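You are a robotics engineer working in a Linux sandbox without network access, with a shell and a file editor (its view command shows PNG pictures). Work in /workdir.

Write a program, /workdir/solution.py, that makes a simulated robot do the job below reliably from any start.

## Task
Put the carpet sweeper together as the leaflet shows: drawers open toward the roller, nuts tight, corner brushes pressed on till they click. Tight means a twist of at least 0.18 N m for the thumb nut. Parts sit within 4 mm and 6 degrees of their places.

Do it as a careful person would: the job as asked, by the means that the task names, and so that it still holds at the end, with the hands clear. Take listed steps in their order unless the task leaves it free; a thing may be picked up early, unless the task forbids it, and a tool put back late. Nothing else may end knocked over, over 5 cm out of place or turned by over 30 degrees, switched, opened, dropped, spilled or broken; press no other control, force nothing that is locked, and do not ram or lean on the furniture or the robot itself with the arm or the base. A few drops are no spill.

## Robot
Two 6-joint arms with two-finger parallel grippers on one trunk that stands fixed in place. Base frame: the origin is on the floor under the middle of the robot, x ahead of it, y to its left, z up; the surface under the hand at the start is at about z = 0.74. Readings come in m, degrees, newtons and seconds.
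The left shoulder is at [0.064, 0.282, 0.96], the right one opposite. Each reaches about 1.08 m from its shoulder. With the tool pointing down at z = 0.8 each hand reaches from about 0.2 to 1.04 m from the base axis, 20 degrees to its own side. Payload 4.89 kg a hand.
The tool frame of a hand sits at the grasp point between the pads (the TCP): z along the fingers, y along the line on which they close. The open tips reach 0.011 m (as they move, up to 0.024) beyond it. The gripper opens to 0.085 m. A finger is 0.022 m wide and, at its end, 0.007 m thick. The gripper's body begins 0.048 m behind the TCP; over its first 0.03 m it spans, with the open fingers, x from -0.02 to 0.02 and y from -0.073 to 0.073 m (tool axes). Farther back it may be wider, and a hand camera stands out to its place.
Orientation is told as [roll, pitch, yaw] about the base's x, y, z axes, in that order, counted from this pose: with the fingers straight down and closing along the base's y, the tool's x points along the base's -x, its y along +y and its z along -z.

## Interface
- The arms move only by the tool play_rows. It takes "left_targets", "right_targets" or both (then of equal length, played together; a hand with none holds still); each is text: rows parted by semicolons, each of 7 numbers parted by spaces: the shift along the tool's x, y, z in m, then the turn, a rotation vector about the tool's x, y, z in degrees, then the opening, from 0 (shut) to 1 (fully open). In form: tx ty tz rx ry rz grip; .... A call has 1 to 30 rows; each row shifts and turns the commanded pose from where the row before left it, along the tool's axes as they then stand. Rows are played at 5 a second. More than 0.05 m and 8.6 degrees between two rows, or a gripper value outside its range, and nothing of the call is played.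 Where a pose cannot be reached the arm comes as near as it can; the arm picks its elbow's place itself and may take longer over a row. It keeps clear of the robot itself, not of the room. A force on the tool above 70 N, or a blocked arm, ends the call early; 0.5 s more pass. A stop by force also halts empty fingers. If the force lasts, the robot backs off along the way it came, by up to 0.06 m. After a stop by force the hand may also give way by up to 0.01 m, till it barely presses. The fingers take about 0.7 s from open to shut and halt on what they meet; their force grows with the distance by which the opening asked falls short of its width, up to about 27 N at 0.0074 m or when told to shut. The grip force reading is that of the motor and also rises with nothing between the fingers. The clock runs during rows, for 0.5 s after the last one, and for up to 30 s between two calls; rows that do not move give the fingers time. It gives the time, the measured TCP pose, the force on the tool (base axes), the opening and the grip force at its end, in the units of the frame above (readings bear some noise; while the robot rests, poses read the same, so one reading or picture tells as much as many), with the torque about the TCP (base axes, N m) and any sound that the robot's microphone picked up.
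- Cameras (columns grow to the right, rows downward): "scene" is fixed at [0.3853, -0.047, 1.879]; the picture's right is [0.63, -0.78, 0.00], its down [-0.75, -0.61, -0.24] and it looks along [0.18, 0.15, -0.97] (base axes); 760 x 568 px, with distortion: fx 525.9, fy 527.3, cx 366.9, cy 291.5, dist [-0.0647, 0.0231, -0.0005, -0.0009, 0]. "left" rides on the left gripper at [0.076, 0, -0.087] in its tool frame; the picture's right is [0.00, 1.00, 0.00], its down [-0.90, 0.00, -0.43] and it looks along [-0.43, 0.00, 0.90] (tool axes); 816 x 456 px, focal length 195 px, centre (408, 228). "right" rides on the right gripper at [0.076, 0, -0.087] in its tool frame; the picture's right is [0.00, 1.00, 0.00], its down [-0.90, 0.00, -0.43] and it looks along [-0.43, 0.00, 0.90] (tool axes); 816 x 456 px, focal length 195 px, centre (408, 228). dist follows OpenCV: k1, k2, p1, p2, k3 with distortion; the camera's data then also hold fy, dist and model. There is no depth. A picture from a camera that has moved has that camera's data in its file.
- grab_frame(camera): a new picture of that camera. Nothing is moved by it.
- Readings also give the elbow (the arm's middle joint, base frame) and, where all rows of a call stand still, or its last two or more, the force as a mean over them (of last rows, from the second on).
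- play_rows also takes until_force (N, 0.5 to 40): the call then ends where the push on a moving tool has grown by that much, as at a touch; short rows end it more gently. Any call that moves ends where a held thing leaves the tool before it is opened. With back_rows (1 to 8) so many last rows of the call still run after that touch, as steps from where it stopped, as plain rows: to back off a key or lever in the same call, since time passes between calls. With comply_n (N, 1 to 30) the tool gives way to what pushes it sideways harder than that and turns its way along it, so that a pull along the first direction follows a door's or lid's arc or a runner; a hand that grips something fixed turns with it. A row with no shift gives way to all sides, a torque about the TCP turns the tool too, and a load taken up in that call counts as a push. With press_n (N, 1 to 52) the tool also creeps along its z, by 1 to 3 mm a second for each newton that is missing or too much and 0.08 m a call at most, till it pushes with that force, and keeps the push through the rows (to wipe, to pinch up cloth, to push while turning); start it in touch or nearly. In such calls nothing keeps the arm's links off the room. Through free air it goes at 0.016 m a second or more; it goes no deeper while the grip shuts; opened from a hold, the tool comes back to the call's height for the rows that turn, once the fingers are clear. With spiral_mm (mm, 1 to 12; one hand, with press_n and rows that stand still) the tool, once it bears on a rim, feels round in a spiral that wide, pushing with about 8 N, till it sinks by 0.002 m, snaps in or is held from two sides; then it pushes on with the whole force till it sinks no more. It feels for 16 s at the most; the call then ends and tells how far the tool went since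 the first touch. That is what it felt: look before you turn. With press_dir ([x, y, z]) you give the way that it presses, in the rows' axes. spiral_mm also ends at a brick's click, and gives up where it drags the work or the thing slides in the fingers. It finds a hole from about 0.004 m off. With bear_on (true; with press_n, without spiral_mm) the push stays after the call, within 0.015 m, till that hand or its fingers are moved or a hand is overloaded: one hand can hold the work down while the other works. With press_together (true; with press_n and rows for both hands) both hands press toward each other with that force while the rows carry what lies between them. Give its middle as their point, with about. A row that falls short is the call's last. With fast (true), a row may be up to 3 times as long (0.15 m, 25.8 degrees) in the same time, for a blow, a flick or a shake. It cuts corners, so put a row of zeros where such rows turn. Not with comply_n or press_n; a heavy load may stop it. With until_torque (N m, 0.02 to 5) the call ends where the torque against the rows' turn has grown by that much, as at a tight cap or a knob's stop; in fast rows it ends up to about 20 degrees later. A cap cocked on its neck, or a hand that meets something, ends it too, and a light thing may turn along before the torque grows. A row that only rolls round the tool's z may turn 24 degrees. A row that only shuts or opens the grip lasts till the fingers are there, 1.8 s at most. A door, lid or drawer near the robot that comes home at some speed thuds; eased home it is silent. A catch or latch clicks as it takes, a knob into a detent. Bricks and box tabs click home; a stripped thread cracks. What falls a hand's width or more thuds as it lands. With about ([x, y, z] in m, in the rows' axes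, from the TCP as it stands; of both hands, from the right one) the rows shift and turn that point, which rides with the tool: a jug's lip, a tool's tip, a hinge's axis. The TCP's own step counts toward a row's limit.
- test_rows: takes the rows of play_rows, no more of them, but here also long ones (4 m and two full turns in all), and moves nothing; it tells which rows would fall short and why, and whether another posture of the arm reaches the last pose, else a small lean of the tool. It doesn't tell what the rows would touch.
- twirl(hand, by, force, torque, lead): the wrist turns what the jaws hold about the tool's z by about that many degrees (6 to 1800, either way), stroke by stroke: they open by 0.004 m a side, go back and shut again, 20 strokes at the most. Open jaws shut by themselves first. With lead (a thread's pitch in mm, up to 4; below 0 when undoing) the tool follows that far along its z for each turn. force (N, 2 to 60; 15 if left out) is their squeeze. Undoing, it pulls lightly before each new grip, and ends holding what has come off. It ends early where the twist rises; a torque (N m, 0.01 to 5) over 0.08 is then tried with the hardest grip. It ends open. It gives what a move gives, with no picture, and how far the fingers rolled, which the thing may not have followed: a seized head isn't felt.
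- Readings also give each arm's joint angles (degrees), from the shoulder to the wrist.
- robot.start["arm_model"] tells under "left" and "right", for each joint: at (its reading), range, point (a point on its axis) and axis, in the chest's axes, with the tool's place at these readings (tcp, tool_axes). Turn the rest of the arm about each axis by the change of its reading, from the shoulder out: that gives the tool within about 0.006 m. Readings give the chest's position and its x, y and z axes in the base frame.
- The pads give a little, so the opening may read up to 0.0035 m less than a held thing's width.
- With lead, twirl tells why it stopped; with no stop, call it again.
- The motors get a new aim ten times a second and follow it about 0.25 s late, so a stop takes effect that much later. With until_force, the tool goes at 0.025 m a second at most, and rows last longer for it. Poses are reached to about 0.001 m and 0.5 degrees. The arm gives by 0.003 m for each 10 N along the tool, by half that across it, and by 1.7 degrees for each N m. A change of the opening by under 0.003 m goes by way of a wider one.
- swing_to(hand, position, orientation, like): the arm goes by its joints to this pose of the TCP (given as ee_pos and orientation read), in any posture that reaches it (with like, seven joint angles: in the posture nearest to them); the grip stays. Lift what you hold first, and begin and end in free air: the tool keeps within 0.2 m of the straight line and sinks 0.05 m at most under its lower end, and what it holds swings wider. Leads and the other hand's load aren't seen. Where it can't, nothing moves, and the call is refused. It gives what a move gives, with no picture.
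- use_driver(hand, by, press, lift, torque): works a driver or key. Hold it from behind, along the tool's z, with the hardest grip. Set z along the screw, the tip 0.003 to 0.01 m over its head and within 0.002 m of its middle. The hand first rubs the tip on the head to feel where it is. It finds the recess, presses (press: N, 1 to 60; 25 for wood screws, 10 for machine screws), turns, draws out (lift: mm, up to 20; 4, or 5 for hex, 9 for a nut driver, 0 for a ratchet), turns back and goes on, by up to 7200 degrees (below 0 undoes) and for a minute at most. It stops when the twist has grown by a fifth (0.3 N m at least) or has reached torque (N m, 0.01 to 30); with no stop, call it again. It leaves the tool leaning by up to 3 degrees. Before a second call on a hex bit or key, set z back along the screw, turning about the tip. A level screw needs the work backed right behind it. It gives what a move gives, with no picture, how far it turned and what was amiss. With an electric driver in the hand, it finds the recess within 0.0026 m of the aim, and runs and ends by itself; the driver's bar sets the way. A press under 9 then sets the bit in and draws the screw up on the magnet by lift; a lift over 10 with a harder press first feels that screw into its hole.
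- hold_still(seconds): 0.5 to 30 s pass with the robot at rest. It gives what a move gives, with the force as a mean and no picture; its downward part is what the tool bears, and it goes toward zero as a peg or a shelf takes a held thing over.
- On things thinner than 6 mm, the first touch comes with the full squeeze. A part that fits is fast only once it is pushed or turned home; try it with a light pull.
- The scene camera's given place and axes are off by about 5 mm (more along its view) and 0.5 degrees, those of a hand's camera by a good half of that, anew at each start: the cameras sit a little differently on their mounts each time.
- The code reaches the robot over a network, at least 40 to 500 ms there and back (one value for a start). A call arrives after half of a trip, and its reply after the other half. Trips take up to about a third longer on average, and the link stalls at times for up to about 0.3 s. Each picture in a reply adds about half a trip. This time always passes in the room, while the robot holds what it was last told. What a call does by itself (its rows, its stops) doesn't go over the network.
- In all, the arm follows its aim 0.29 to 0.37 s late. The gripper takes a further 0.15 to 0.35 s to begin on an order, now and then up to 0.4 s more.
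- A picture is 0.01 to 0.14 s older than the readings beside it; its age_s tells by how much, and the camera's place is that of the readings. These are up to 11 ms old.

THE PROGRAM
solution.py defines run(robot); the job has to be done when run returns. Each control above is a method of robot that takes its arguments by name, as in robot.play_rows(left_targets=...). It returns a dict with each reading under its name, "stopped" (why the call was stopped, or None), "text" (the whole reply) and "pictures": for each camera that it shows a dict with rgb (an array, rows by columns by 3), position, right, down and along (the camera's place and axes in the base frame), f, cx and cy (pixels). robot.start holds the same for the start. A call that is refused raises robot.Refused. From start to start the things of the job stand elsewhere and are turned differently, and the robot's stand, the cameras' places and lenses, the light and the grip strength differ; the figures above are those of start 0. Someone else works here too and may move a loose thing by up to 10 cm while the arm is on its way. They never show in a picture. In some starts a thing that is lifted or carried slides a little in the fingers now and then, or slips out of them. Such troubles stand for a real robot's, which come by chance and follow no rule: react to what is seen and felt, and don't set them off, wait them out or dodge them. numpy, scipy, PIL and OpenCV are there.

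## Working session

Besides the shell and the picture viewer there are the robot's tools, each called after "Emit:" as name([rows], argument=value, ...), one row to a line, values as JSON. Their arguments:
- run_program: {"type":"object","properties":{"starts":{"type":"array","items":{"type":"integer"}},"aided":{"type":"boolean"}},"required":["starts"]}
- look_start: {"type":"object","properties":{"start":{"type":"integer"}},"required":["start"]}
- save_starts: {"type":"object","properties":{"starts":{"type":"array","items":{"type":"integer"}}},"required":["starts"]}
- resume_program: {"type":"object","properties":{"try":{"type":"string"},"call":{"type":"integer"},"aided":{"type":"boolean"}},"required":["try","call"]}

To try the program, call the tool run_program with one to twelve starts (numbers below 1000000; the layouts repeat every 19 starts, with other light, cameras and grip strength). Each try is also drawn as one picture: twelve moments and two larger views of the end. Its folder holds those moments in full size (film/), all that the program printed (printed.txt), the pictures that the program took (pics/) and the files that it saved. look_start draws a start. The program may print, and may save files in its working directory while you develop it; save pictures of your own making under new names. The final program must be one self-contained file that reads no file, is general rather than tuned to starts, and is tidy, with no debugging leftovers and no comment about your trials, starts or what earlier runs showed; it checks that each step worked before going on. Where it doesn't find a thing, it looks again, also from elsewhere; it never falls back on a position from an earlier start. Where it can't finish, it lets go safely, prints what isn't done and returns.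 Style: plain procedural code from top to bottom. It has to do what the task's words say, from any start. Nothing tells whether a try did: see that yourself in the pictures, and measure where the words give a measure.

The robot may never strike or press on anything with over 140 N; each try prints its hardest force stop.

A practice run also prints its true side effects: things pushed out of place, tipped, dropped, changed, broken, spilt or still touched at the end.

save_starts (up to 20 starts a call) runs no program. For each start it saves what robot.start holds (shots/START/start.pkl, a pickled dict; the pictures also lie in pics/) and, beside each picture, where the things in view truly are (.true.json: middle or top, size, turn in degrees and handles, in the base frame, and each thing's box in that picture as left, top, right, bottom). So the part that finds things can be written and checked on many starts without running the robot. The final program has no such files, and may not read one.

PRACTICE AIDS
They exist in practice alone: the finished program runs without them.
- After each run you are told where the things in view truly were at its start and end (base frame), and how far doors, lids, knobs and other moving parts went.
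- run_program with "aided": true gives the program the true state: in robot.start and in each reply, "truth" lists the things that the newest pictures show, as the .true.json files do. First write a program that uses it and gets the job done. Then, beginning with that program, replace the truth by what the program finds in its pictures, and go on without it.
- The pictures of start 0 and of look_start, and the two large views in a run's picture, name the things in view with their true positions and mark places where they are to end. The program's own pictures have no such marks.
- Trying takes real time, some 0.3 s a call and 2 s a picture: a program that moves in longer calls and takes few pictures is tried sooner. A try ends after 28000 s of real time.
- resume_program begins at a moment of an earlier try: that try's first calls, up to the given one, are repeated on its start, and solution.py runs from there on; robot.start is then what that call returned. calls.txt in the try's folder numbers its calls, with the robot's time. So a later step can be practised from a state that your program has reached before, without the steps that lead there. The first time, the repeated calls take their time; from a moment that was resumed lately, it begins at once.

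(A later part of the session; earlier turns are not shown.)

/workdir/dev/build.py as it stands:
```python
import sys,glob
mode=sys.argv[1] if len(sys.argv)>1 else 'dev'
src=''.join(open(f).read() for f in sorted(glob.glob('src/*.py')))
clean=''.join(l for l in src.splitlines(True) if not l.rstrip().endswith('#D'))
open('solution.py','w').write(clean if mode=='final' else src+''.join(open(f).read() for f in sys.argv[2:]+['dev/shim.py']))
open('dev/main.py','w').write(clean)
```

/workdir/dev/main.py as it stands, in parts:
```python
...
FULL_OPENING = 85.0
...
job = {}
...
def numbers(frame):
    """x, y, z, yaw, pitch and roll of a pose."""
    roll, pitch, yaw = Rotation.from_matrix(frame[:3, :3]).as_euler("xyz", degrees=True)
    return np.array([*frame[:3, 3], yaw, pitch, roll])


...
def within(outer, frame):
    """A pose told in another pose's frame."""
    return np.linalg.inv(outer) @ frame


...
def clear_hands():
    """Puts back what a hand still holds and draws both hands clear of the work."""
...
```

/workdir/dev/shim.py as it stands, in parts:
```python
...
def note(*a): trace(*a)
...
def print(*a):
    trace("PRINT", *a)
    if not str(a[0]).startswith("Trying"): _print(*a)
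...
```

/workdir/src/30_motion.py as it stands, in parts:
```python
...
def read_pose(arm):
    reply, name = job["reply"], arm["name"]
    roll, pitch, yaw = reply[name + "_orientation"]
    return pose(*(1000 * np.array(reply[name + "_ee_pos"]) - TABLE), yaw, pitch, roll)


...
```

```bash
cd /workdir && cat src/30_motion.py src/40_look.py
```

```text
# ---------------------------------------------------------------- moving the hands

def read_pose(arm):
    reply, name = job["reply"], arm["name"]
    roll, pitch, yaw = reply[name + "_orientation"]
    return pose(*(1000 * np.array(reply[name + "_ee_pos"]) - TABLE), yaw, pitch, roll)


def read_opening(arm):
    return 1000 * job["reply"][arm["name"] + "_opening"]


def new_arm(name, side):
    arm = {"name": name, "side": side, "mount": CAMERA_MOUNT, "bias": np.zeros(3), "pictures": 0, "hold": None}
    arm["aim"] = read_pose(arm)
    arm["opening"] = min(FULL_OPENING, read_opening(arm))
    return arm


def tip_reach(opening):
    """How far the fingertips stand beyond the tool point."""
    return float(np.interp(opening, [0, 12, 25, 42, 59, 72, 85], [24, 24.2, 23.8, 22.3, 19.1, 15.6, 10.8]))


def from_shoulder(arm, point):
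    """A point told from the shoulder, and the heading at which the arm's plane has to stand for it."""
    offset = point - [60, 420 * arm["side"], 960] + TABLE
    aside = np.arcsin(min(134 / np.hypot(*offset[:2]), 1))
    return offset, np.degrees(np.arctan2(offset[1], offset[0]) + arm["side"] * aside)


def stretch(arm, frame):
    """How far upper arm and forearm have to reach for this pose of the hand."""
    wrist, heading = from_shoulder(arm, place(frame, [0, 0, 242]))
    outward = pose(yaw=heading)[:3, 0]
    lean = np.arctan2(frame[:3, 2] @ outward, frame[2, 2])
    return np.hypot(wrist @ outward - 100 * np.cos(lean), wrist[2] + 100 * np.sin(lean))


def wrist_turn(arm, frame):
    """How far the wrist stands from the middle of its range at this pose of the hand."""
    return wrapped(numbers(frame)[3] - from_shoulder(arm, place(frame, [0, 0, 242]))[1])


def rows_along(arm, goals, stride, sweep=7.5):
    """Rows that lead the hand through the goals, turning the way that the wrist's range allows."""
    rows, here = [], arm["aim"]
    for goal in goals:
        first, last = numbers(here), numbers(goal)
        swing = wrist_turn(arm, goal) - wrist_turn(arm, here)
        last[3] = first[3] + swing + wrapped(last[3] - first[3] - swing)
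        span = last - first
        angle = np.hypot(abs(span[3]) + abs(span[5]), span[4])
        count = int(max(np.linalg.norm(span[:3]) / stride, angle / sweep)) + 1
        for index in range(1, count + 1):
            there = pose(*(first + span * index / count))
            rows.append(change_between(here, there) * [-0.001, 0.001, -0.001, -1, 1, -1])
            here = there
    return rows


def targets(arm, rows):
    grip = arm["opening"] / FULL_OPENING
    text = "; ".join(" ".join(f"{value:.6f}" for value in [*row, grip]) for row in rows)
    return {arm["name"] + "_targets": text}


def play(arm, rows, **options):
    job["reply"] = reply = job["robot"].play_rows(**targets(arm, rows), **options)
    job["clicked"] |= any(sound in str(reply.get("heard")) for sound in ("snap", "click"))
    if arm["hold"] and "left the tool" in (reply["stopped"] or ""):
        arm["hold"]["dropped"] = True
    return reply


def move(arm, *goals, stride=40, **options):
    """Moves the hand through the goals. Returns why it was stopped on the way, or None."""
    rows = rows_along(arm, goals, stride) + [np.zeros(6)]
    for first in range(0, len(rows), 30):
        stopped = play(arm, rows[first:first + 30], **options)["stopped"]
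        if stopped:
            arm["aim"] = read_pose(arm)
            return stopped
    miss = change_between(goals[-1], read_pose(arm))
    astray = np.linalg.norm(miss[:3]) > 4 or np.linalg.norm(miss[3:]) > 2.5
    arm["aim"] = goals[-1] @ nudge(miss * (1 if astray else 0.25))
    return None


def feel_to(arm, goal, stride=5, force=4):
    """Moves slowly to the goal, or till the hand meets something. Returns how far above the goal it ended."""
    if move(arm, goal, stride=stride, until_force=force) and apart(arm["aim"], goal) < 2.5:
        arm["aim"] = at_height(goal, arm["aim"][2, 3])
    return read_pose(arm)[2, 3] - goal[2, 3]


def bear_down(arm, force):
    """Presses down lightly for a moment, giving way to all sides."""
    down = read_pose(arm)[2, :3] * [1, -1, 1]
    play(arm, [np.zeros(6)] * 7, press_n=force, comply_n=1, press_dir=down.round(4).tolist())
    arm["aim"] = read_pose(arm)


def travel(arm, goal, height=CLEAR_HEIGHT):
    """Goes to the goal by way of the given height. Sideways it goes on the robot's side of both ends."""
    here = arm["aim"]
    start, end = at_height(here, max(height, here[2, 3])), at_height(goal, max(height, goal[2, 3]))
    way = [start] if start[2, 3] > here[2, 3] + 1 else []
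    ahead = end[0, 3] - start[0, 3]
    if abs(ahead) > 30 and abs(end[1, 3] - start[1, 3]) > 130 and min(start[2, 3], end[2, 3]) < LOOKOUT_HEIGHT - 5:
        way.append(pose(x=-ahead) @ end if ahead > 0 else pose(x=ahead) @ start)
    way += [end, goal] if end[2, 3] > goal[2, 3] + 1 else [goal]
    if "short" in job["robot"].test_rows(**targets(arm, rows_along(arm, way, 100, 25)))["text"]:
        raise Trouble(f"the {arm['name']} hand can't reach {np.round(goal[:3, 3])}")
    stopped = move(arm, *way)
    if stopped:
        raise Trouble(f"the {arm['name']} hand was stopped: {stopped}")


def set_opening(arm, opening):
    """Opens or shuts the fingers and returns the opening that they came to."""
    arm["opening"] = opening
    play(arm, [np.zeros(6)] * 2)
    return read_opening(arm)


def park(arm):
    home = pose(430, 480 * arm["side"], LOOKOUT_HEIGHT + 15)
    if apart(arm["aim"], home) > 10:
        travel(arm, home)


def make_room_for(arm):
    for other in job["arms"]:
        if other is not arm:
            park(other)


# ---------------------------------------------------------------- looking for things

def look_at(arm, frame, distance, turn=0, tilt=0):
    """A picture of a place, from as nearly above it as the arm's reach allows."""
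    point = frame[:3, 3]
    heading = from_shoulder(arm, point)[1]
    hand = pose(-0.12 * distance, 0, distance) @ pose(*-CAMERA_MOUNT[:3, 3])
    views = [pose(*point, heading, -lean) @ pose(yaw=share * turn, pitch=share * tilt) @ hand
             for share in (1, 0.3) for lean in range(0, 45, 4)]
    make_room_for(arm)
    travel(arm, next((view for view in views if stretch(arm, view) < REACH), views[-1]))
    return grab(arm)


def nearest_arm(frame):
    return min(job["arms"], key=lambda arm: stretch(arm, pose(*frame[:3, 3])))


def survey():
    """Takes pictures of the whole working area, each time from slightly other places."""
    shift = np.array([(0, 0), (-45, 55), (30, -50), (-60, -40)][job["surveys"] % 4])
    job["surveys"] += 1
    job["overview"] = []
    for arm in job["arms"]:
        make_room_for(arm)
        arm["opening"] = FULL_OPENING
        for spot, pitch in ((480, 330), 0), ((780, 360), -10), ((760, 120), -10), ((520, 110), 0):
            x, y = spot + shift
            travel(arm, pose(x, y * arm["side"], LOOKOUT_HEIGHT, 0, pitch))
            job["overview"].append(grab(arm))


def calibrate(arm, shell):
    """Finds how the camera sits on the hand, from views of the shell. Returns the shell's pose if they all agree."""
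    views = (-95, 18, 200), (-80, -12, 200), (0, 0, 165), (0, -15, 220), (80, -12, 200), (95, 18, 200)
    pictures = [look_at(arm, raised(shell, RIM), distance, turn, tilt) for turn, tilt, distance in views]
    arm["mount"] = CAMERA_MOUNT
    shell = fit(pictures, "shell", shell, [8, 8, 0, 0, 0, 3], (10, 10, 6, 6, 4, 3, 2, 2, 1.5, 1.5),
                mount_leeway=[3, 3, 3, 0.6, 0.6, 0.6])
    note("calibrated", arm["name"], numbers(shell)[:4], change_between(CAMERA_MOUNT, arm["mount"]), np.array([agreement([p], "shell", shell) for p in pictures]))  #D
    if min(agreement([picture], "shell", shell) for picture in pictures) > 0.7:
        return shell
    arm["mount"] = CAMERA_MOUNT
    return None


def search_shell():
    """Finds the shell, and with it the places of both cameras."""
    for attempt in range(4):
        survey()
        for shell in likely_places(job["overview"], "shell", np.array([650, 0]), 450, 1 + attempt // 2):
            for arm in job["arms"][::-1]:
                shell = calibrate(arm, shell) if shell is not None else None
            if shell is not None:
                job["shell"] = shell
                return
    raise Trouble("the shell is nowhere to be seen")


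def track_shell(picture):
    """Brings the shell's pose up to date from a picture that looks into it."""
    shell = fit_level([picture], "shell", job["shell"])
    share = agreement([picture], "shell", shell)
    trace("shell", change_between(job["shell"], shell)[[0, 1, 5]], share)  #D
    for other in find([picture], "shell", shell[:3, 3], 130, 4)[:1] if share < 0.7 else []:
        if agreement([picture], "shell", other) > share + 0.12:
            shell, share = other, 1
    if share < 0.5:
        raise Trouble("the shell isn't where it was")
    job["shell"] = shell


def revisit_shell():
    """Makes sure of the shell's pose, and searches anew if it is gone from there."""
    try:
        track_shell(look_at(nearest_arm(job["shell"]), raised(job["shell"], RIM), 220))
    except Trouble:
        search_shell()


def is_loose(part):
    """Whether a part lies in the working area and outside the shell."""
    x, y = within(job["shell"], part)[:2, 3]
    return (abs(x) > 140 or not -125 < y < (170 if abs(x) < 40 else 100)) and apart(job["shell"], part) < 750


def open_slots(kind):
    return [slot for slot in PARTS[kind]["slots"] if not any(slot is taken for _, taken in job["fitted"])]


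def leads_for(kind):
    """Where the overview shows loose parts of a kind."""
    found = find(job["overview"], kind, np.array([650, 0]), 680, 8 + 3 * len(PARTS[kind]["slots"]))
    trace("leads", kind, *[numbers(part)[:4].round() for part in found])  #D
    return [part for part in found if is_loose(part)]


def add_leads(parts):
    job["leads"] = parts + [lead for lead in job["leads"] if all(apart(lead, part) > 20 for part in parts)]


def locate(kind, lead):
    """The pose of the loose part nearest to a lead as seen from close by, or None."""
    tilts = (-18, 0) if len(LOOKS[kind]["rests"]) > 1 else (0,)
    pictures = [look_at(nearest_arm(lead), lead, 240, tilt=tilt) for tilt in tilts]
    found = [part for part in find(pictures, kind, lead[:3, 3], 130, 7) if is_loose(part)]
    found.sort(key=lambda part: apart(part, lead))
    trace("close look", kind, numbers(lead)[:4], *[numbers(part)[:4] for part in found])  #D
    add_leads(found)
    return found[0] if found else None


def search_again(kind):
    """Looks over the whole table anew, for loose parts and for places at which one may lie awry."""
    job["searches"] += 1
    if job["searches"] > 4:
        raise DeadEnd(f"no further {kind} is to be seen")
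    survey()
    job["leads"] = leads_for(kind)
    if not job["leads"] or job["searches"] > 1:
        found = distinct(find_fallen(job["overview"], kind, np.array([650, 0]), 680))
        trace("suspects", *[np.r_[100 * share, numbers(part)[:3]].round() for share, _, part in found[:5]])  #D
        job["suspects"] = [part for share, _, part in found[:3] if share > 0.4] + [job["shell"]]


def strays_near(kind, near):
    """Looks around a place from three sides. Gives (agreement, pose) of parts that lie awry; others become leads."""
    views = (-80, 16), (0, -10), (80, 16)
    pictures = [look_at(nearest_arm(near), at_height(near, 30), 235, turn, tilt) for turn, tilt in views]
    found, name = find_fallen(pictures, kind, near[:3, 3], 160), IN_SHELL.get(kind, kind)
    for seat in (job["shell"] @ slot for slot in open_slots(kind)):
        seen = fit(pictures, name, seat, [2, 2, 2, 6, 0, 6])
        found.append((agreement(pictures, name, seen), name, seen))
    strays = []
    for share, name, part in distinct([finding for finding in found if finding[0] > 0.45]):
        trace("stray?", name, share, numbers(part))  #D
        rests = min(abs(part[2, 3] - rest) for rest in LOOKS[kind]["rests"]) < 3.5
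        if not (rests and is_loose(part) and lean_of(part) < (25 if kind == "roller" else 7)):
            strays.append((share, part))
        elif share > 0.7:
            add_leads([part])
    return strays


def look_for_stray(kind, near):
    """The pose of a part around a place that doesn't lie as a loose part should, or None."""
    for share, part in strays_near(kind, near)[:2]:
        if apart(part, near) > 70:
            share, part = next((stray for stray in strays_near(kind, part) if apart(stray[1], part) < 40), (0, None))
        if share > (0.64 if LOOKS[kind]["repeat"] else 0.76):
            return part
    return None


def facing_right_way(drawer):
    """The drawer's pose, turned so that its open side is at -y. The closed side shows a bright wall."""
    arm = nearest_arm(drawer)
    toward = np.sign((from_shoulder(arm, drawer[:3, 3])[0] @ drawer[:3, 1]))
    near = drawer if toward > 0 else drawer @ pose(yaw=180)
    for aside in 95, 130:
        picture = look_at(arm, near @ pose(y=-aside), 235)
        near = confirm(picture, "drawer", near)
        wall, table = (np.median(sample(picture["image"], project(picture, place(near, strip))[0][None]).mean(2))
                       for strip in (box(range(-60, 61, 4), [-26.85], zs) for zs in (range(8, 23, 2), (-8, -6, -4))))
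        note("drawer side", wall / table)  #D
        if abs(wall / table - 1.2) > 0.15:
            break
    return near if wall / table < 1.2 else near @ pose(yaw=180)


def confirm(picture, kind, part, least=0.6):
    """The part's pose, refined, if the picture shows it about where it was."""
    seen = fit_level([picture], kind, part)
    trace("confirm", kind, change_between(part, seen)[[0, 1, 5]], agreement([picture], kind, seen))  #D
    if agreement([picture], kind, seen) < least:
        raise Trouble(f"the {kind} isn't where it was")
    return seen
```

```bash
cd /workdir && cat src/50_task.py; cat dev/shim.py dev/summ.py dev/tr.py
```

```text
# ---------------------------------------------------------------- choosing a hand and a grip

def effort(arm, frame):
    """How awkward a pose of the hand is; infinite if it or the way down to it is out of reach."""
    if lean_of(frame) > 52:
        return np.inf
    far = max(stretch(arm, frame), stretch(arm, at_height(frame, 150)))
    turn = abs(wrist_turn(arm, frame))
    if far > REACH or turn > WRIST_RANGE:
        return np.inf
    crowding = max(330 - np.hypot(*place(frame, [0, 0, 242])[:2]), 0)
    return (turn / 90) ** 2 + lean_of(frame) / 6 + (far / REACH) ** 8 + (crowding / 15) ** 2


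def hindrance(name, part):
    """A function that tells how much speaks against a pose of the hand on a part.

    That is: grips like it that have failed, and at a round or fallen part what lies under the fingers and the hand.
    """
    marked = np.zeros((0, 3))
    if name not in PARTS or not LOOKS[name]["repeat"]:
        grid = table_grid(part[:3, 3], 160, 10)
        marked = grid[clutter(job["pictures"][-1 if name in PARTS else -3:], grid) > 0]
    gap = HANDLING[name]["take"] / 2

    def against(hand):
        x, y, _ = abs(place(np.linalg.inv(hand), marked)).T
        at_fingers = np.sum((x < 16) & (y > gap) & (y < gap + 26))
        x, y, z = place(np.linalg.inv(hand), marked + [0, 0, 42]).T
        at_body = np.sum((z > 45) & (x > -105) & (x < 30) & (abs(y) < 70))
        failures = sum(apart(hand, grip) < 6 and abs(hand[:3, 1] @ grip[:3, 1]) > 0.85 for grip in job["failed_grips"])
        return at_fingers / 15 + at_body / 30 + 20 * failures
    return against


def best_turn(arm, turns, frame, grasp, against=lambda hand: 0):
    """The least effort with which the hand can hold a part at this pose, and the part's turn for it."""
    costs = [effort(arm, frame @ turn @ grasp) for turn in turns]
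    costs = [cost + against(frame @ turn @ grasp) if np.isfinite(cost) else cost for cost, turn in zip(costs, turns)]
    return min(costs), turns[int(np.argmin(costs))]


def ways_to_take(name, part, against=lambda hand: 0):
    """The ways in which a part can be taken: each with its cost, the arm, the grasp and the part's pose turned for it."""
    rules, ways = HANDLING[name], []
    for arm in job["arms"]:
        for grasp in rules["grasps"]:
            cost, turn = best_turn(arm, rules["turns"], part, grasp, against)
            cost += (apart(grasp, rules["grasps"][0]) > 20) + 16 * abs(grasp[2, 1])
            ways.append(dict(cost=cost, name=name, arm=arm, grasp=grasp, part=part @ turn))
    return [way for way in ways if np.isfinite(way["cost"])]


def best_way(takings, target, against=lambda hand: 0):
    """The easiest of those ways that lead on to a target, with the part's turn there, or None."""
    ways = []
    for way in takings:
        rules = HANDLING[way["name"]]
        cost, turn = best_turn(way["arm"], rules.get("last_turns", rules["turns"]), target, way["grasp"], against)
        ways.append({**way, "cost": way["cost"] + cost, "turn": turn, "target": target @ turn})
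    return min((way for way in ways if np.isfinite(way["cost"])), key=lambda way: way["cost"], default=None)


def free_spots(arm, kind):
    """Poses on the bare table, near the shell, at which a part can be left."""
    grid = table_grid(np.array([520, 0]), 300, 0)
    grid = grid[:, grid[0, :, 0] > 280]
    room = CELL * cv2.distanceTransform(1 - clutter(job["overview"], grid), cv2.DIST_L2, 5)
    picture = look_at(arm, pose(*grid[np.unravel_index(room.argmax(), room.shape)]), 330)
    room = CELL * cv2.distanceTransform(1 - clutter([picture], grid), cv2.DIST_L2, 5)
    needed = np.linalg.norm(PARTS[kind]["bulk"][:, :2], axis=1).max() + 45
    spots = grid[::8, ::8][room[::8, ::8] > min(needed, room.max() - 10)]
    spots = sorted(spots, key=lambda spot: np.linalg.norm(spot - job["shell"][:3, 3]))[:20:2]
    return [pose(*spot[:2], LOOKS[kind]["rests"][-1], yaw) for spot in spots for yaw in (0, 90, -90)]


def stopover(kind, takings, slot=None):
    """The easiest way for a part to a spot on the table from which it can be taken on to the slot, if one is given."""
    ways = []
    for spot in free_spots(nearest_arm(takings[0]["part"]), kind) if takings else []:
        way = best_way(takings, spot, hindrance(takings[0]["name"], spot))
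        onward = {"cost": 0} if slot is None else best_way(ways_to_take(kind, spot), job["shell"] @ slot)
        if way and onward:
            ways.append({**way, "cost": way["cost"] + onward["cost"]})
    if not ways:
        raise Trouble(f"no hand can take the {kind} to its place")
    return min(ways, key=lambda way: way["cost"])


def plan(kind, part):
    """The next move for a loose part: into the farthest slot that one hand can take it to.

    If there is none, the part goes to a spot from which the other hand can take it on.
    For a wheel, which might roll away there, one that is already in the shell makes room instead.
    """
    shell, takings = job["shell"], ways_to_take(kind, part, hindrance(kind, part))
    slots = sorted(open_slots(kind), key=lambda slot: -apart(shell @ slot, part))
    for slot in slots:
        way = best_way(takings, shell @ slot)
        if way:
            return {**way, "slot": slot}
    for source in (slot for name, slot in job["fitted"] if name == kind == "wheel"):
        way = best_way(ways_to_take(kind, shell @ source), shell @ slots[0])
        if way and best_way(takings, shell @ source):
            return {**way, "slot": slots[0], "source": source}
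    return stopover(kind, takings, slots[0])


# ---------------------------------------------------------------- taking and carrying

def fit_in_hand(picture, hold, spans):
    """The held part's pose in the hand, where it can only have slid along the pads."""
    hand, name = hand_of(picture), hold["name"]
    leeway = [2, 0.3, 5, 10 if name == "brush" else 0, 8, 0.2]
    return within(hand, fit([picture], IN_HAND.get(name, name), hand @ hold["seen"], leeway, spans))


def grip(arm, name, part, grasp, in_view):
    """Closes the fingers on a part and notes how it sits in the hand. One in plain view is checked on the way down."""
    rules = HANDLING[name]
    make_room_for(arm)
    arm["opening"] = rules["take"]
    travel(arm, at_height(part @ grasp, max(CLEAR_HEIGHT, (part @ grasp)[2, 3] + 40)))
    blocked = feel_to(arm, raised(part @ grasp, 28)) > 2.5
    part = confirm(grab(arm), name, part) if in_view else part
    job["failed_grips"].append(part @ grasp)
    if blocked or feel_to(arm, part @ grasp) > (2.5 if in_view else 6):
        raise Trouble(f"the fingers met something on the way to the {name}")
    width = set_opening(arm, rules.get("squeeze", 0))
    trace("width", width)  #D
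    if not (abs(width - rules["width"]) < 2.5 if name in PARTS else width > 5):
        raise Trouble(f"the fingers didn't get hold of the {name}")
    job["failed_grips"].pop()
    picture = grab(arm)
    hand, held = hand_of(picture), np.linalg.inv(grasp)
    held[[0, 2], 3] = within(hand, confirm(picture, name, part, 0.45) if in_view else part)[[0, 2], 3]
    hold = dict(name=name, origin=hand @ held, grasp=grasp, part=held, seen=held, width=width, dropped=False)
    hold["seen"] = fit_in_hand(picture, hold, (3, 2, 1.5, 1.5)) if in_view else held
    trace("held", change_between(np.linalg.inv(grasp), hold["part"]), change_between(hold["part"], hold["seen"]))  #D
    arm["hold"] = hold


def pick_up(way, in_view):
    """Grips a part and lifts it clear of all other things."""
    arm = way["arm"]
    note("plan", way["name"], numbers(way["part"]), arm["name"], numbers(way["part"] @ way["grasp"])[3:], numbers(way["target"] @ way["grasp"]), "source" if "source" in way else "" if "slot" in way else "spot")  #D
    grip(arm, way["name"], way["part"], way["grasp"], in_view)
    job["fitted"] = [(kind, slot) for kind, slot in job["fitted"] if slot is not way.get("source")]
    for key in "leads", "suspects":
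        job[key] = [other for other in job[key] if apart(other, way["part"]) > 20]
    if feel_to(arm, raised(arm["aim"], 15), force=15) < -3 and still_held(arm):
        raise Trouble(f"the {way['name']} is caught on something")
    check_hold(arm)
    carry(arm, aloft(arm, arm["hold"]["origin"]))


def still_held(arm):
    hold = arm["hold"]
    return bool(hold) and not hold["dropped"] and read_opening(arm) > max(hold["width"] - 6, arm["opening"] + 0.8)


def check_hold(arm):
    if not still_held(arm):
        raise Trouble(f"the {arm['hold']['name']} slipped out of the fingers")


def watch_hold(arm):
    """Takes a picture, notes any sliding of the held part, and returns the picture with that part masked."""
    check_hold(arm)
    hold, picture = arm["hold"], grab(arm)
    hand, name = hand_of(picture), IN_HAND.get(hold["name"], hold["name"])
    fits = [fit_in_hand(picture, hold, spans) for spans in ((4, 3, 2, 1.5, 1.5), (12, 8, 5, 3, 2, 1.5, 1.5))]
    before, *shares = (agreement([picture], name, hand @ frame) for frame in [hold["seen"]] + fits)
    seen = fits[int(np.argmax(shares))]
    shifts = leverage(edges(picture, name, hand @ seen, 2), hand @ seen) @ change_between(hold["seen"], seen)
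    trace("in hand", name, change_between(hold["seen"], seen), np.sqrt(np.mean(shifts ** 2)), before, *shares, read_opening(arm))  #D
    if max(shares) > max(before + 0.07, 0.65) and np.mean(shifts ** 2) > 0.8 ** 2:
        note("slid", hold["name"], change_between(hold["seen"], seen))  #D
        hold["part"], hold["seen"] = seen @ within(hold["seen"], hold["part"]), seen
    return masked(picture, [place(hand @ hold["part"], HANDLING[hold["name"]]["bulk"])])


def hand_for(arm, target):
    """The hand's pose that puts the held part at the target."""
    return target @ np.linalg.inv(arm["hold"]["part"])


def aloft(arm, target):
    """The hand's pose that holds the part over the target, high enough to pass over all other things."""
    hold, hand = arm["hold"], hand_for(arm, target)
    sits = hold["part"], np.linalg.inv(hold["grasp"])
    bottom = min(place(hand @ sit, HANDLING[hold["name"]]["bulk"])[:, 2].min() for sit in sits)
    return raised(hand, max(80 - bottom, 25))


def carry(arm, goal):
    travel(arm, goal, goal[2, 3])


def let_go(arm):
    """Opens the fingers a little and draws them straight up."""
    set_opening(arm, min(FULL_OPENING, max(HANDLING[arm["hold"]["name"]]["leave"], read_opening(arm) + 8)))
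    arm["hold"] = None
    move(arm, raised(arm["aim"], 30), at_height(arm["aim"], max(CLEAR_HEIGHT, arm["aim"][2, 3] + 30)), stride=15)


def set_down(arm, target):
    """Sets the held part down by touch where it is to wait."""
    if apart(arm["aim"], hand_for(arm, target)) > 3:
        carry(arm, aloft(arm, target))
    check_hold(arm)
    for _ in range(2):
        short = feel_to(arm, raised(hand_for(arm, target), 12), force=6)
        if short < 2.5 or not still_held(arm):
            break
    if short < 2.5:
        feel_to(arm, raised(hand_for(arm, target), -12), stride=2)
    trace("set down", change_between(target, read_pose(arm) @ arm["hold"]["part"]))  #D
    let_go(arm)


# ---------------------------------------------------------------- fitting the parts

def look_into_shell(arm, seat):
    """Carries the held part to where the camera looks into the shell, and brings the shell's pose up to date."""
    over = aloft(arm, job["shell"] @ seat)
    way = job["shell"][:2, 3] - (over @ CAMERA_MOUNT)[:2, 3]
    views = [pose(*share * way, 15) @ over for share in (0.8, 0.6, 0.4, 0.2)]
    view = next((view for view in views if stretch(arm, view) < REACH and abs(wrist_turn(arm, view)) < WRIST_RANGE + 5), over)
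    travel(arm, view, over[2, 3])
    track_shell(watch_hold(arm))


def lower_once(arm, target):
    """Lowers the held part till it meets something, and eases it down a chamfer. Returns how far it stays short."""
    kind = arm["hold"]["name"]
    entry, (low, high) = PARTS[kind]["entry"], PARTS[kind]["chamfer"]
    feel_to(arm, raised(hand_for(arm, target), entry))
    watch_hold(arm)
    if np.linalg.norm(change_between(raised(hand_for(arm, target), entry), arm["aim"])) > 1.5:
        feel_to(arm, raised(hand_for(arm, target), entry))
    gap = feel_to(arm, raised(hand_for(arm, target), -5), stride=1.5) - 5
    note("lowered", kind, change_between(target, read_pose(arm) @ arm["hold"]["part"]), job["clicked"])  #D
    progress = 1
    while low <= gap < high and progress > 0.5 and still_held(arm) and not job["clicked"]:
        bear_down(arm, 5.5 if kind == "brush" else 8)
        progress = gap - (arm["aim"] - hand_for(arm, target))[2, 3]
        gap -= progress
        note("eased", kind, change_between(target, read_pose(arm) @ arm["hold"]["part"]), job["clicked"])  #D
    return gap


def lower_into(arm, seat):
    """Lowers the held part into its seat; where it stays short, lifts it and tries close by."""
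    kind = arm["hold"]["name"]
    around = [0.9 * turn[:2, 0] for turn in ANY_TURNS[::6] + ANY_TURNS[3::6]]
    for attempt, shift in enumerate([(0, 0)] * 2 + around):
        if attempt % 6 == 0:
            look_into_shell(arm, seat)
            carry(arm, aloft(arm, job["shell"] @ seat))
        job["clicked"] = False
        gap = lower_once(arm, job["shell"] @ seat @ pose(*shift))
        if (kind == "brush" and job["clicked"]) or (still_held(arm) and -2.5 < gap < PARTS[kind]["chamfer"][0]):
            return
        move(arm, raised(arm["aim"], max(PARTS[kind]["entry"] - gap, 3)), stride=10)
    raise Trouble(f"the {kind} doesn't go into its place")


def tighten(arm, seat):
    """Runs the nut down its stud till the twist reaches its goal twice running."""
    centre = (arm["aim"] @ arm["hold"]["part"])[:2, 3]
    lowest = at_height(pose(*centre, 0, numbers(arm["aim"])[3]), (seat @ arm["hold"]["grasp"])[2, 3])
    turns, stops = 0, 0
    for _ in range(9):
        job["reply"] = reply = job["robot"].twirl(hand=arm["name"], by=720, lead=1.0, torque=0.25)
        arm["aim"], arm["opening"] = read_pose(arm), read_opening(arm)
        note("twirl", reply["stopped"], reply.get("fingers rolled"), change_between(lowest, arm["aim"]))  #D
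        turns += reply.get("fingers rolled", 0) / 360
        stops = stops + 1 if "torque asked" in (reply["stopped"] or "") else 0
        move(arm, raised(lowest, max(6 - turns, 1.5)))
        if stops == 2:
            break
    if stops < 2 or turns < 4:
        raise DeadEnd("a nut doesn't run down its stud and get tight")


def press_home(arm, seat):
    """Presses a brush that sits on its peg down with the shut fingertips, till it clicks."""
    touching = at_height(pose(*seat[:3, 3], numbers(arm["aim"])[3], numbers(arm["aim"])[4]), seat[2, 3] + 21.6 + tip_reach(0))
    set_opening(arm, 0)
    for force in 9, 18:
        feel_to(arm, raised(touching, 10))
        gap = feel_to(arm, raised(touching, -8), stride=1.5, force=force) - 8
        note("pressed", gap, job["clicked"])  #D
        if job["clicked"]:
            break
    move(arm, at_height(arm["aim"], CLEAR_HEIGHT), stride=15)
    set_opening(arm, FULL_OPENING)
    if not job["clicked"] and abs(gap) > 1:
        raise DeadEnd("a brush doesn't click onto its peg")


def is_seated(arm, kind, slot):
    """Looks whether a part lies in its slot."""
    picture = look_at(arm, raised(job["shell"] @ pose(*slot[:2, 3] * 0.8), RIM), 185)
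    track_shell(masked(picture, [place(job["shell"] @ slot, PARTS[kind]["bulk"])]))
    target, name = job["shell"] @ slot, IN_SHELL.get(kind, kind)
    seen = fit([picture], name, target, [2, 2, 0, 0, 0, 2 if LOOKS[kind]["repeat"] else 0], (3, 2, 1.5, 1.5))
    note("seated", kind, change_between(target, seen), agreement([picture], name, seen))  #D
    return agreement([picture], name, seen) > 0.4


def fit_one(kind, part, in_view):
    """Brings a part one step on: into a slot, or to a stopover."""
    way = plan(kind, facing_right_way(part) if kind == "drawer" else part)
    arm = way["arm"]
    pick_up(way, in_view and "source" not in way)
    if "slot" not in way:
        set_down(arm, way["target"])
        job["suspects" if kind == "wheel" else "leads"].insert(0, way["target"])
        return
    lower_into(arm, way["slot"] @ way["turn"])
    seat = job["shell"] @ way["slot"]
    if kind == "nut":
        tighten(arm, seat)
    let_go(arm)
    if kind == "brush" and not job["clicked"]:
        press_home(arm, seat)
    job["fitted"].append((kind, way["slot"]))
    if not is_seated(arm, kind, way["slot"]):
        job["fitted"].pop()
        job["suspects"].append(seat)
        raise (DeadEnd if kind in ("nut", "brush") else Trouble)(f"the {kind} isn't seen in its place")


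# ---------------------------------------------------------------- when something goes wrong

def clear_hands():
    """Puts back what a hand still holds and draws both hands clear of the work."""
    for arm in job["arms"]:
        if still_held(arm):
            job["suspects"].append(arm["hold"]["origin"])
            try:
                set_down(arm, arm["hold"]["origin"])
            except Trouble:
                feel_to(arm, at_height(arm["aim"], 25 if still_held(arm) else arm["aim"][2, 3]))
        if arm["hold"]:
            lost_at = arm["aim"] @ arm["hold"]["part"]
            job["suspects"] += [lost_at, job["shell"]] if 60 < apart(lost_at, job["shell"]) < 260 else [lost_at]
            let_go(arm)
        if arm["aim"][2, 3] < CLEAR_HEIGHT - 5:
            set_opening(arm, min(FULL_OPENING, max(arm["opening"], read_opening(arm) + 10)))
            move(arm, at_height(arm["aim"], CLEAR_HEIGHT), stride=15)


def way_to_stand(wheel):
    """The easiest way to stand a lying wheel in an open slot, or None."""
    takings = ways_to_take("lying wheel", wheel, hindrance("lying wheel", wheel))
    ways = [best_way(takings, raised(job["shell"] @ slot, 12)) for slot in open_slots("wheel")]
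    return min((way for way in ways if way and way["cost"] < 32), key=lambda way: way["cost"], default=None)


def rescue(kind, near):
    """Looks for a part that lies awry near a place, and brings it one step on toward lying as it should."""
    part = look_for_stray(kind, near)
    if part is None:
        return
    job["suspects"] = [part]
    if kind == "wheel" and lean_of(part) < 35:
        fit_one(kind, part, in_view=False)
        return
    way = way_to_stand(part) if kind == "wheel" else None
    way = way or stopover(kind, ways_to_take("fallen " + kind, part, hindrance("fallen " + kind, part)))
    pick_up(way, in_view=False)
    set_down(way["arm"], way["target"])
    job["suspects"] = [way["target"]]


# ---------------------------------------------------------------- the whole job

def take_a_step(kind):
    """Sees first to places at which a part may lie awry, then to the loose parts, and searches when none is known."""
    if job["suspects"]:
        rescue(kind, job["suspects"].pop(0))
    elif job["leads"]:
        part = locate(kind, job["leads"].pop(0))
        if part is not None:
            fit_one(kind, part, in_view=True)
    else:
        search_again(kind)


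def fit_all(kind):
    job.update(leads=leads_for(kind), suspects=[], failed_grips=[], searches=0)
    troubles = 0
    for _ in range(45):
        if not open_slots(kind):
            return
        try:
            take_a_step(kind)
        except Trouble as trouble:
            troubles += 1
            if troubles > 9 or isinstance(trouble, DeadEnd):
                raise
            print(f"Trying again: {trouble}.")
            clear_hands()
            revisit_shell()
            if troubles > 1 and not job["suspects"]:
                job["suspects"], job["leads"] = job["leads"][:1], job["leads"][1:]
    raise DeadEnd(f"the {kind} keeps going astray")


def run(robot):
    job.update(robot=robot, reply=robot.start, fitted=[], suspects=[], pictures=[], surveys=0, clicked=False)
    job["arms"] = [new_arm("left", 1), new_arm("right", -1)]
    try:
        search_shell()
        for kind in PARTS:
            fit_all(kind)
    except (Trouble, robot.Refused) as trouble:
        print(f"Stopped: {trouble}.")
    try:
        clear_hands()
        for arm in job["arms"]:
            park(arm)
    except (Trouble, robot.Refused) as trouble:
        print(f"The hands aren't parked: {trouble}.")
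    missing = [f"{len(open_slots(kind))} x {kind}" for kind in PARTS if open_slots(kind)]
    print("Not fitted: " + ", ".join(missing) if missing else "The sweeper is put together.")


# ======== development shim (not part of the final program)
import pickle as _pickle, traceback as _tb
np.set_printoptions(precision=1, suppress=True, linewidth=200)
_run = run; _lines = []; _tags = []
def _fmt(a): return " ".join(f"{x:.2f}" if isinstance(x, (float, np.floating)) else " ".join(str(x).split()) for x in a)
def trace(*a): _lines.append(f"[{len(job['robot'].log) - 1} p{job['robot'].pics}] " + _fmt(a))
def note(*a): trace(*a)
_print = print
def print(*a):
    trace("PRINT", *a)
    if not str(a[0]).startswith("Trying"): _print(*a)
class _Rec:
    def __init__(s, r):
        s._r = r; s.start = r.start; s.Refused = r.Refused; s.log = [('start', {}, s._strip(r.start))]; s.pics = 0
    def _strip(s, d):
        d = dict(d)
        if 'pictures' in d: d['pictures'] = {k: {a: b for a, b in v.items() if a != 'rgb'} for k, v in d['pictures'].items()}
        return d
    def __getattr__(s, n):
        def f(**kw):
            r = getattr(s._r, n)(**kw); s.log.append((n, kw, s._strip(r)))
            if n == 'grab_frame':
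                s.pics += 1
                _tags.append((len(s.log) - 1, {'shell': job.get('shell'), 'fitted': list(job['fitted']), 'arms': {a['name']: {k: (dict(v) if isinstance(v, dict) else np.copy(v) if isinstance(v, np.ndarray) else v) for k, v in a.items()} for a in job['arms']}}))
            elif r.get('stopped') and 'as was asked' not in r['stopped']: trace('STOP', n, r['stopped'])
            if 'heard' in r.get('text', ''): trace('HEARD', [l for l in r['text'].split('\n') if 'heard' in l])
            return r
        return f
def run(robot):
    rec = _Rec(robot)
    try: _run(rec)
    except Exception: print(_tb.format_exc())
    finally:
        _pickle.dump((rec.log, _tags), open('log.pkl', 'wb')); open('trace.txt', 'w').write('\n'.join(_lines) + '\n')
import sys,glob,re,numpy as np
for f in sorted(sum((glob.glob(f'/workdir/runs/{a}*/trace.txt') for a in sys.argv[1:]),[])):
    L=open(f).read().split('\n'); out=[]; cur=''
    for l in L:
        w=l.split()
        if len(w)<4: continue
        v=lambda: re.search(r'\[([^\]]*)\]',l[l.index(']')+1:]).group(1).split()
        if w[2]=='plan': out.append(cur); cur=w[3][0].upper()+('>' if 'spot' in l else '<' if 'source' in l else '')+':'
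        elif w[2]=='lowered': cur+=' '+v()[2]+('!' if 'True' in l else '')
        elif w[2]=='eased': cur+='~'+v()[2]+('!' if 'True' in l else '')
        elif w[2]=='pressed': cur+=' P'+w[3]+('!' if 'True' in l else '')
        elif w[2]=='slid' : cur+=' s'+v()[2]
        elif w[2]=='seated' and float(w[-1])<.7: cur+=' a'+w[-1]
        elif w[2]=='twirl' and 'torque' in l: cur+=' T'
        elif w[2]=='PRINT': cur+=' <'+' '.join(w[5:11])+'>'
        elif w[2]=='FORCED': cur+=' DROP'
    print(f.split('/')[-2],'|'.join(out[1:]+[cur]))
import sys,re
d,a,b=sys.argv[1],int(sys.argv[2]),int(sys.argv[3]); skip=sys.argv[4].split(',') if len(sys.argv)>4 else ['height','in','held','shell','confirm']
for l in open(f'/workdir/runs/{d}/trace.txt'):
    w=l.split()
    if len(w)>2 and w[0][0]=='[' and w[1][0]=='p' and a<=int(w[1][1:-1])<=b and w[2] not in skip:
        print(re.sub(r'\.(?=[ \]])','',re.sub(r'-?\d+\.\d+',lambda m:(m.group(0) if abs(float(m.group(0)))<10 else str(round(float(m.group(0))))),' '.join(w[1:]))).replace('Trying again: ','').replace('PRINT','!')[:170])
```

```bash
cd /workdir && cat > dev/exp4.py <<'EOF'


# ======== experiment: forced drops
_rng = None
_play = play
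DROP_CHANCE = dict(drawer=.25, roller=.45, wheel=.25, plate=.25, nut=.35, brush=.35)
_drops = {}
def play(arm, rows, **options):
    hold = arm["hold"]
    if hold and not hold["dropped"] and "fuse" not in hold:
        k = hold["name"]
        go = _rng.random() < DROP_CHANCE.get(k, 0) and _drops.get(k, 0) < 1
        hold["fuse"] = int(_rng.integers(2, 22)) if go else None
    if hold and not hold["dropped"] and hold["fuse"] is not None and "press_n" not in options:
        moving = len(rows) - 1
        descending = "until_force" in options and rows[0][2] > 0
        if descending or ("until_force" not in options and hold["fuse"] <= moving):
            n = 0 if descending else hold["fuse"] - 1
            rows = (list(rows) + [np.zeros(6)] * 6)[:n + 3] if not descending else [np.zeros(6)] * 3
            grips = [arm["opening"]] * n + [hold["width"] + 10] * 3
            text = "; ".join(" ".join(f"{v:.6f}" for v in [*row, g / FULL_OPENING]) for row, g in list(zip(rows, grips))[-30:])
            job["reply"] = job["robot"].play_rows(**{arm["name"] + "_targets": text})
            _drops[hold["name"]] = _drops.get(hold["name"], 0) + 1
            hold["dropped"] = True
            reply = _play(arm, [np.zeros(6)] * 2)
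            note("FORCED", hold["name"], numbers(within(job["shell"], read_pose(arm)))[:4])
            return {**reply, "stopped": "the held thing left the tool"}
        if "until_force" not in options:
            hold["fuse"] -= moving
    return _play(arm, rows, **options)

_tighten = tighten
def tighten(arm, seat):
    if _drops.get("nut"): _tighten(arm, seat)
_is_seated = is_seated
def is_seated(arm, kind, slot): return _is_seated(arm, kind, slot) or (kind == "nut" and not _drops.get("nut"))
_fit_all = fit_all
def fit_all(kind):
    global _rng
    if _rng is None: _rng = np.random.default_rng(int(job["shell"][0, 3] * 1000))
    try: _fit_all(kind)
    except Trouble as t:
        print(f"GAVE UP {kind}: {t}")
        clear_hands()
EOF
python3 dev/build.py dev dev/exp4.py && python3 -c "import solution" && cat dev/drops.py
```

```text
"""where dropped parts truly ended"""
from off import *
import re
NAME=dict(drawer='dust drawer',roller='brush roller',wheel='sweeper wheel',plate='axle plate',nut='thumb nut',brush='corner brush')
def drops(d):
    log,tags,_=run(d); L=open(f'/workdir/runs/{d}/trace.txt').read().split('\n'); out=[]; kind=None
    for j,l in enumerate(L):
        w=l.split()
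        if len(w)>3 and w[2]=='plan': kind=w[3] if w[3]!='lying' else 'wheel'
        if len(w)>3 and (w[2]=='FORCED' or (w[2]=='STOP' and 'left the tool' in l)):
            i=int(w[0][1:]); k=int(w[1][1:-1])
            known={}
            seen=[]
            for kk in range(1,k+1):
                for t in log[tags[kk-1][0]][2].get('truth') or []:
                    if t['name']==NAME[kind]: seen.append((kk,np.array(t['centre'])))
            held=tags[k-1][1]['arms']; h=[n for n in held if held[n]['hold']]
            res=None
            for kk in range(k+1,min(k+22,len(tags)+1)):
                for t in log[tags[kk-1][0]][2].get('truth') or []:
                    if t['name']==NAME[kind] and all(np.linalg.norm(np.array(t['centre'])-c)>.006 for q,c in seen if q>k-12 or True) and res is None: res=(kk,t)
                if res: break
            S=tags[k-1][1]['shell']
            hp=next((1000*np.array(log[i][2][n+'_ee_pos'])-M.TABLE for n in h),np.zeros(3))
            out.append((kind,k,w[2],hp,res,S,j))
    return out
if __name__=='__main__':
  rows=[]
  for d in sorted(os.listdir('/workdir/runs')):
    if d[:3] in sys.argv[1:]:
        for kind,k,why,hp,res,S,j in drops(d):
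            Si=np.linalg.inv(S)
            if res:
                c=1000*np.array(res[1]['centre'])-M.TABLE
                rows.append((kind,f"{d[9:]:>2} p{k}->{res[0]} {why[0]} hand{M.place(Si,hp).round().astype(int)} at{M.place(Si,c).round().astype(int)} d={np.linalg.norm((c-hp)[:2]):.0f} tilt {res[1]['tilt']} size {np.round(1000*np.array(res[1]['foot_top_z'])-740).astype(int)}"))
            else: rows.append((kind,f"{d[9:]:>2} p{k} {why[0]} hand{M.place(Si,hp).round().astype(int)} ?"))
  for kind in NAME:
    print(kind); [print('  ',r) for k,r in rows if k==kind]
```

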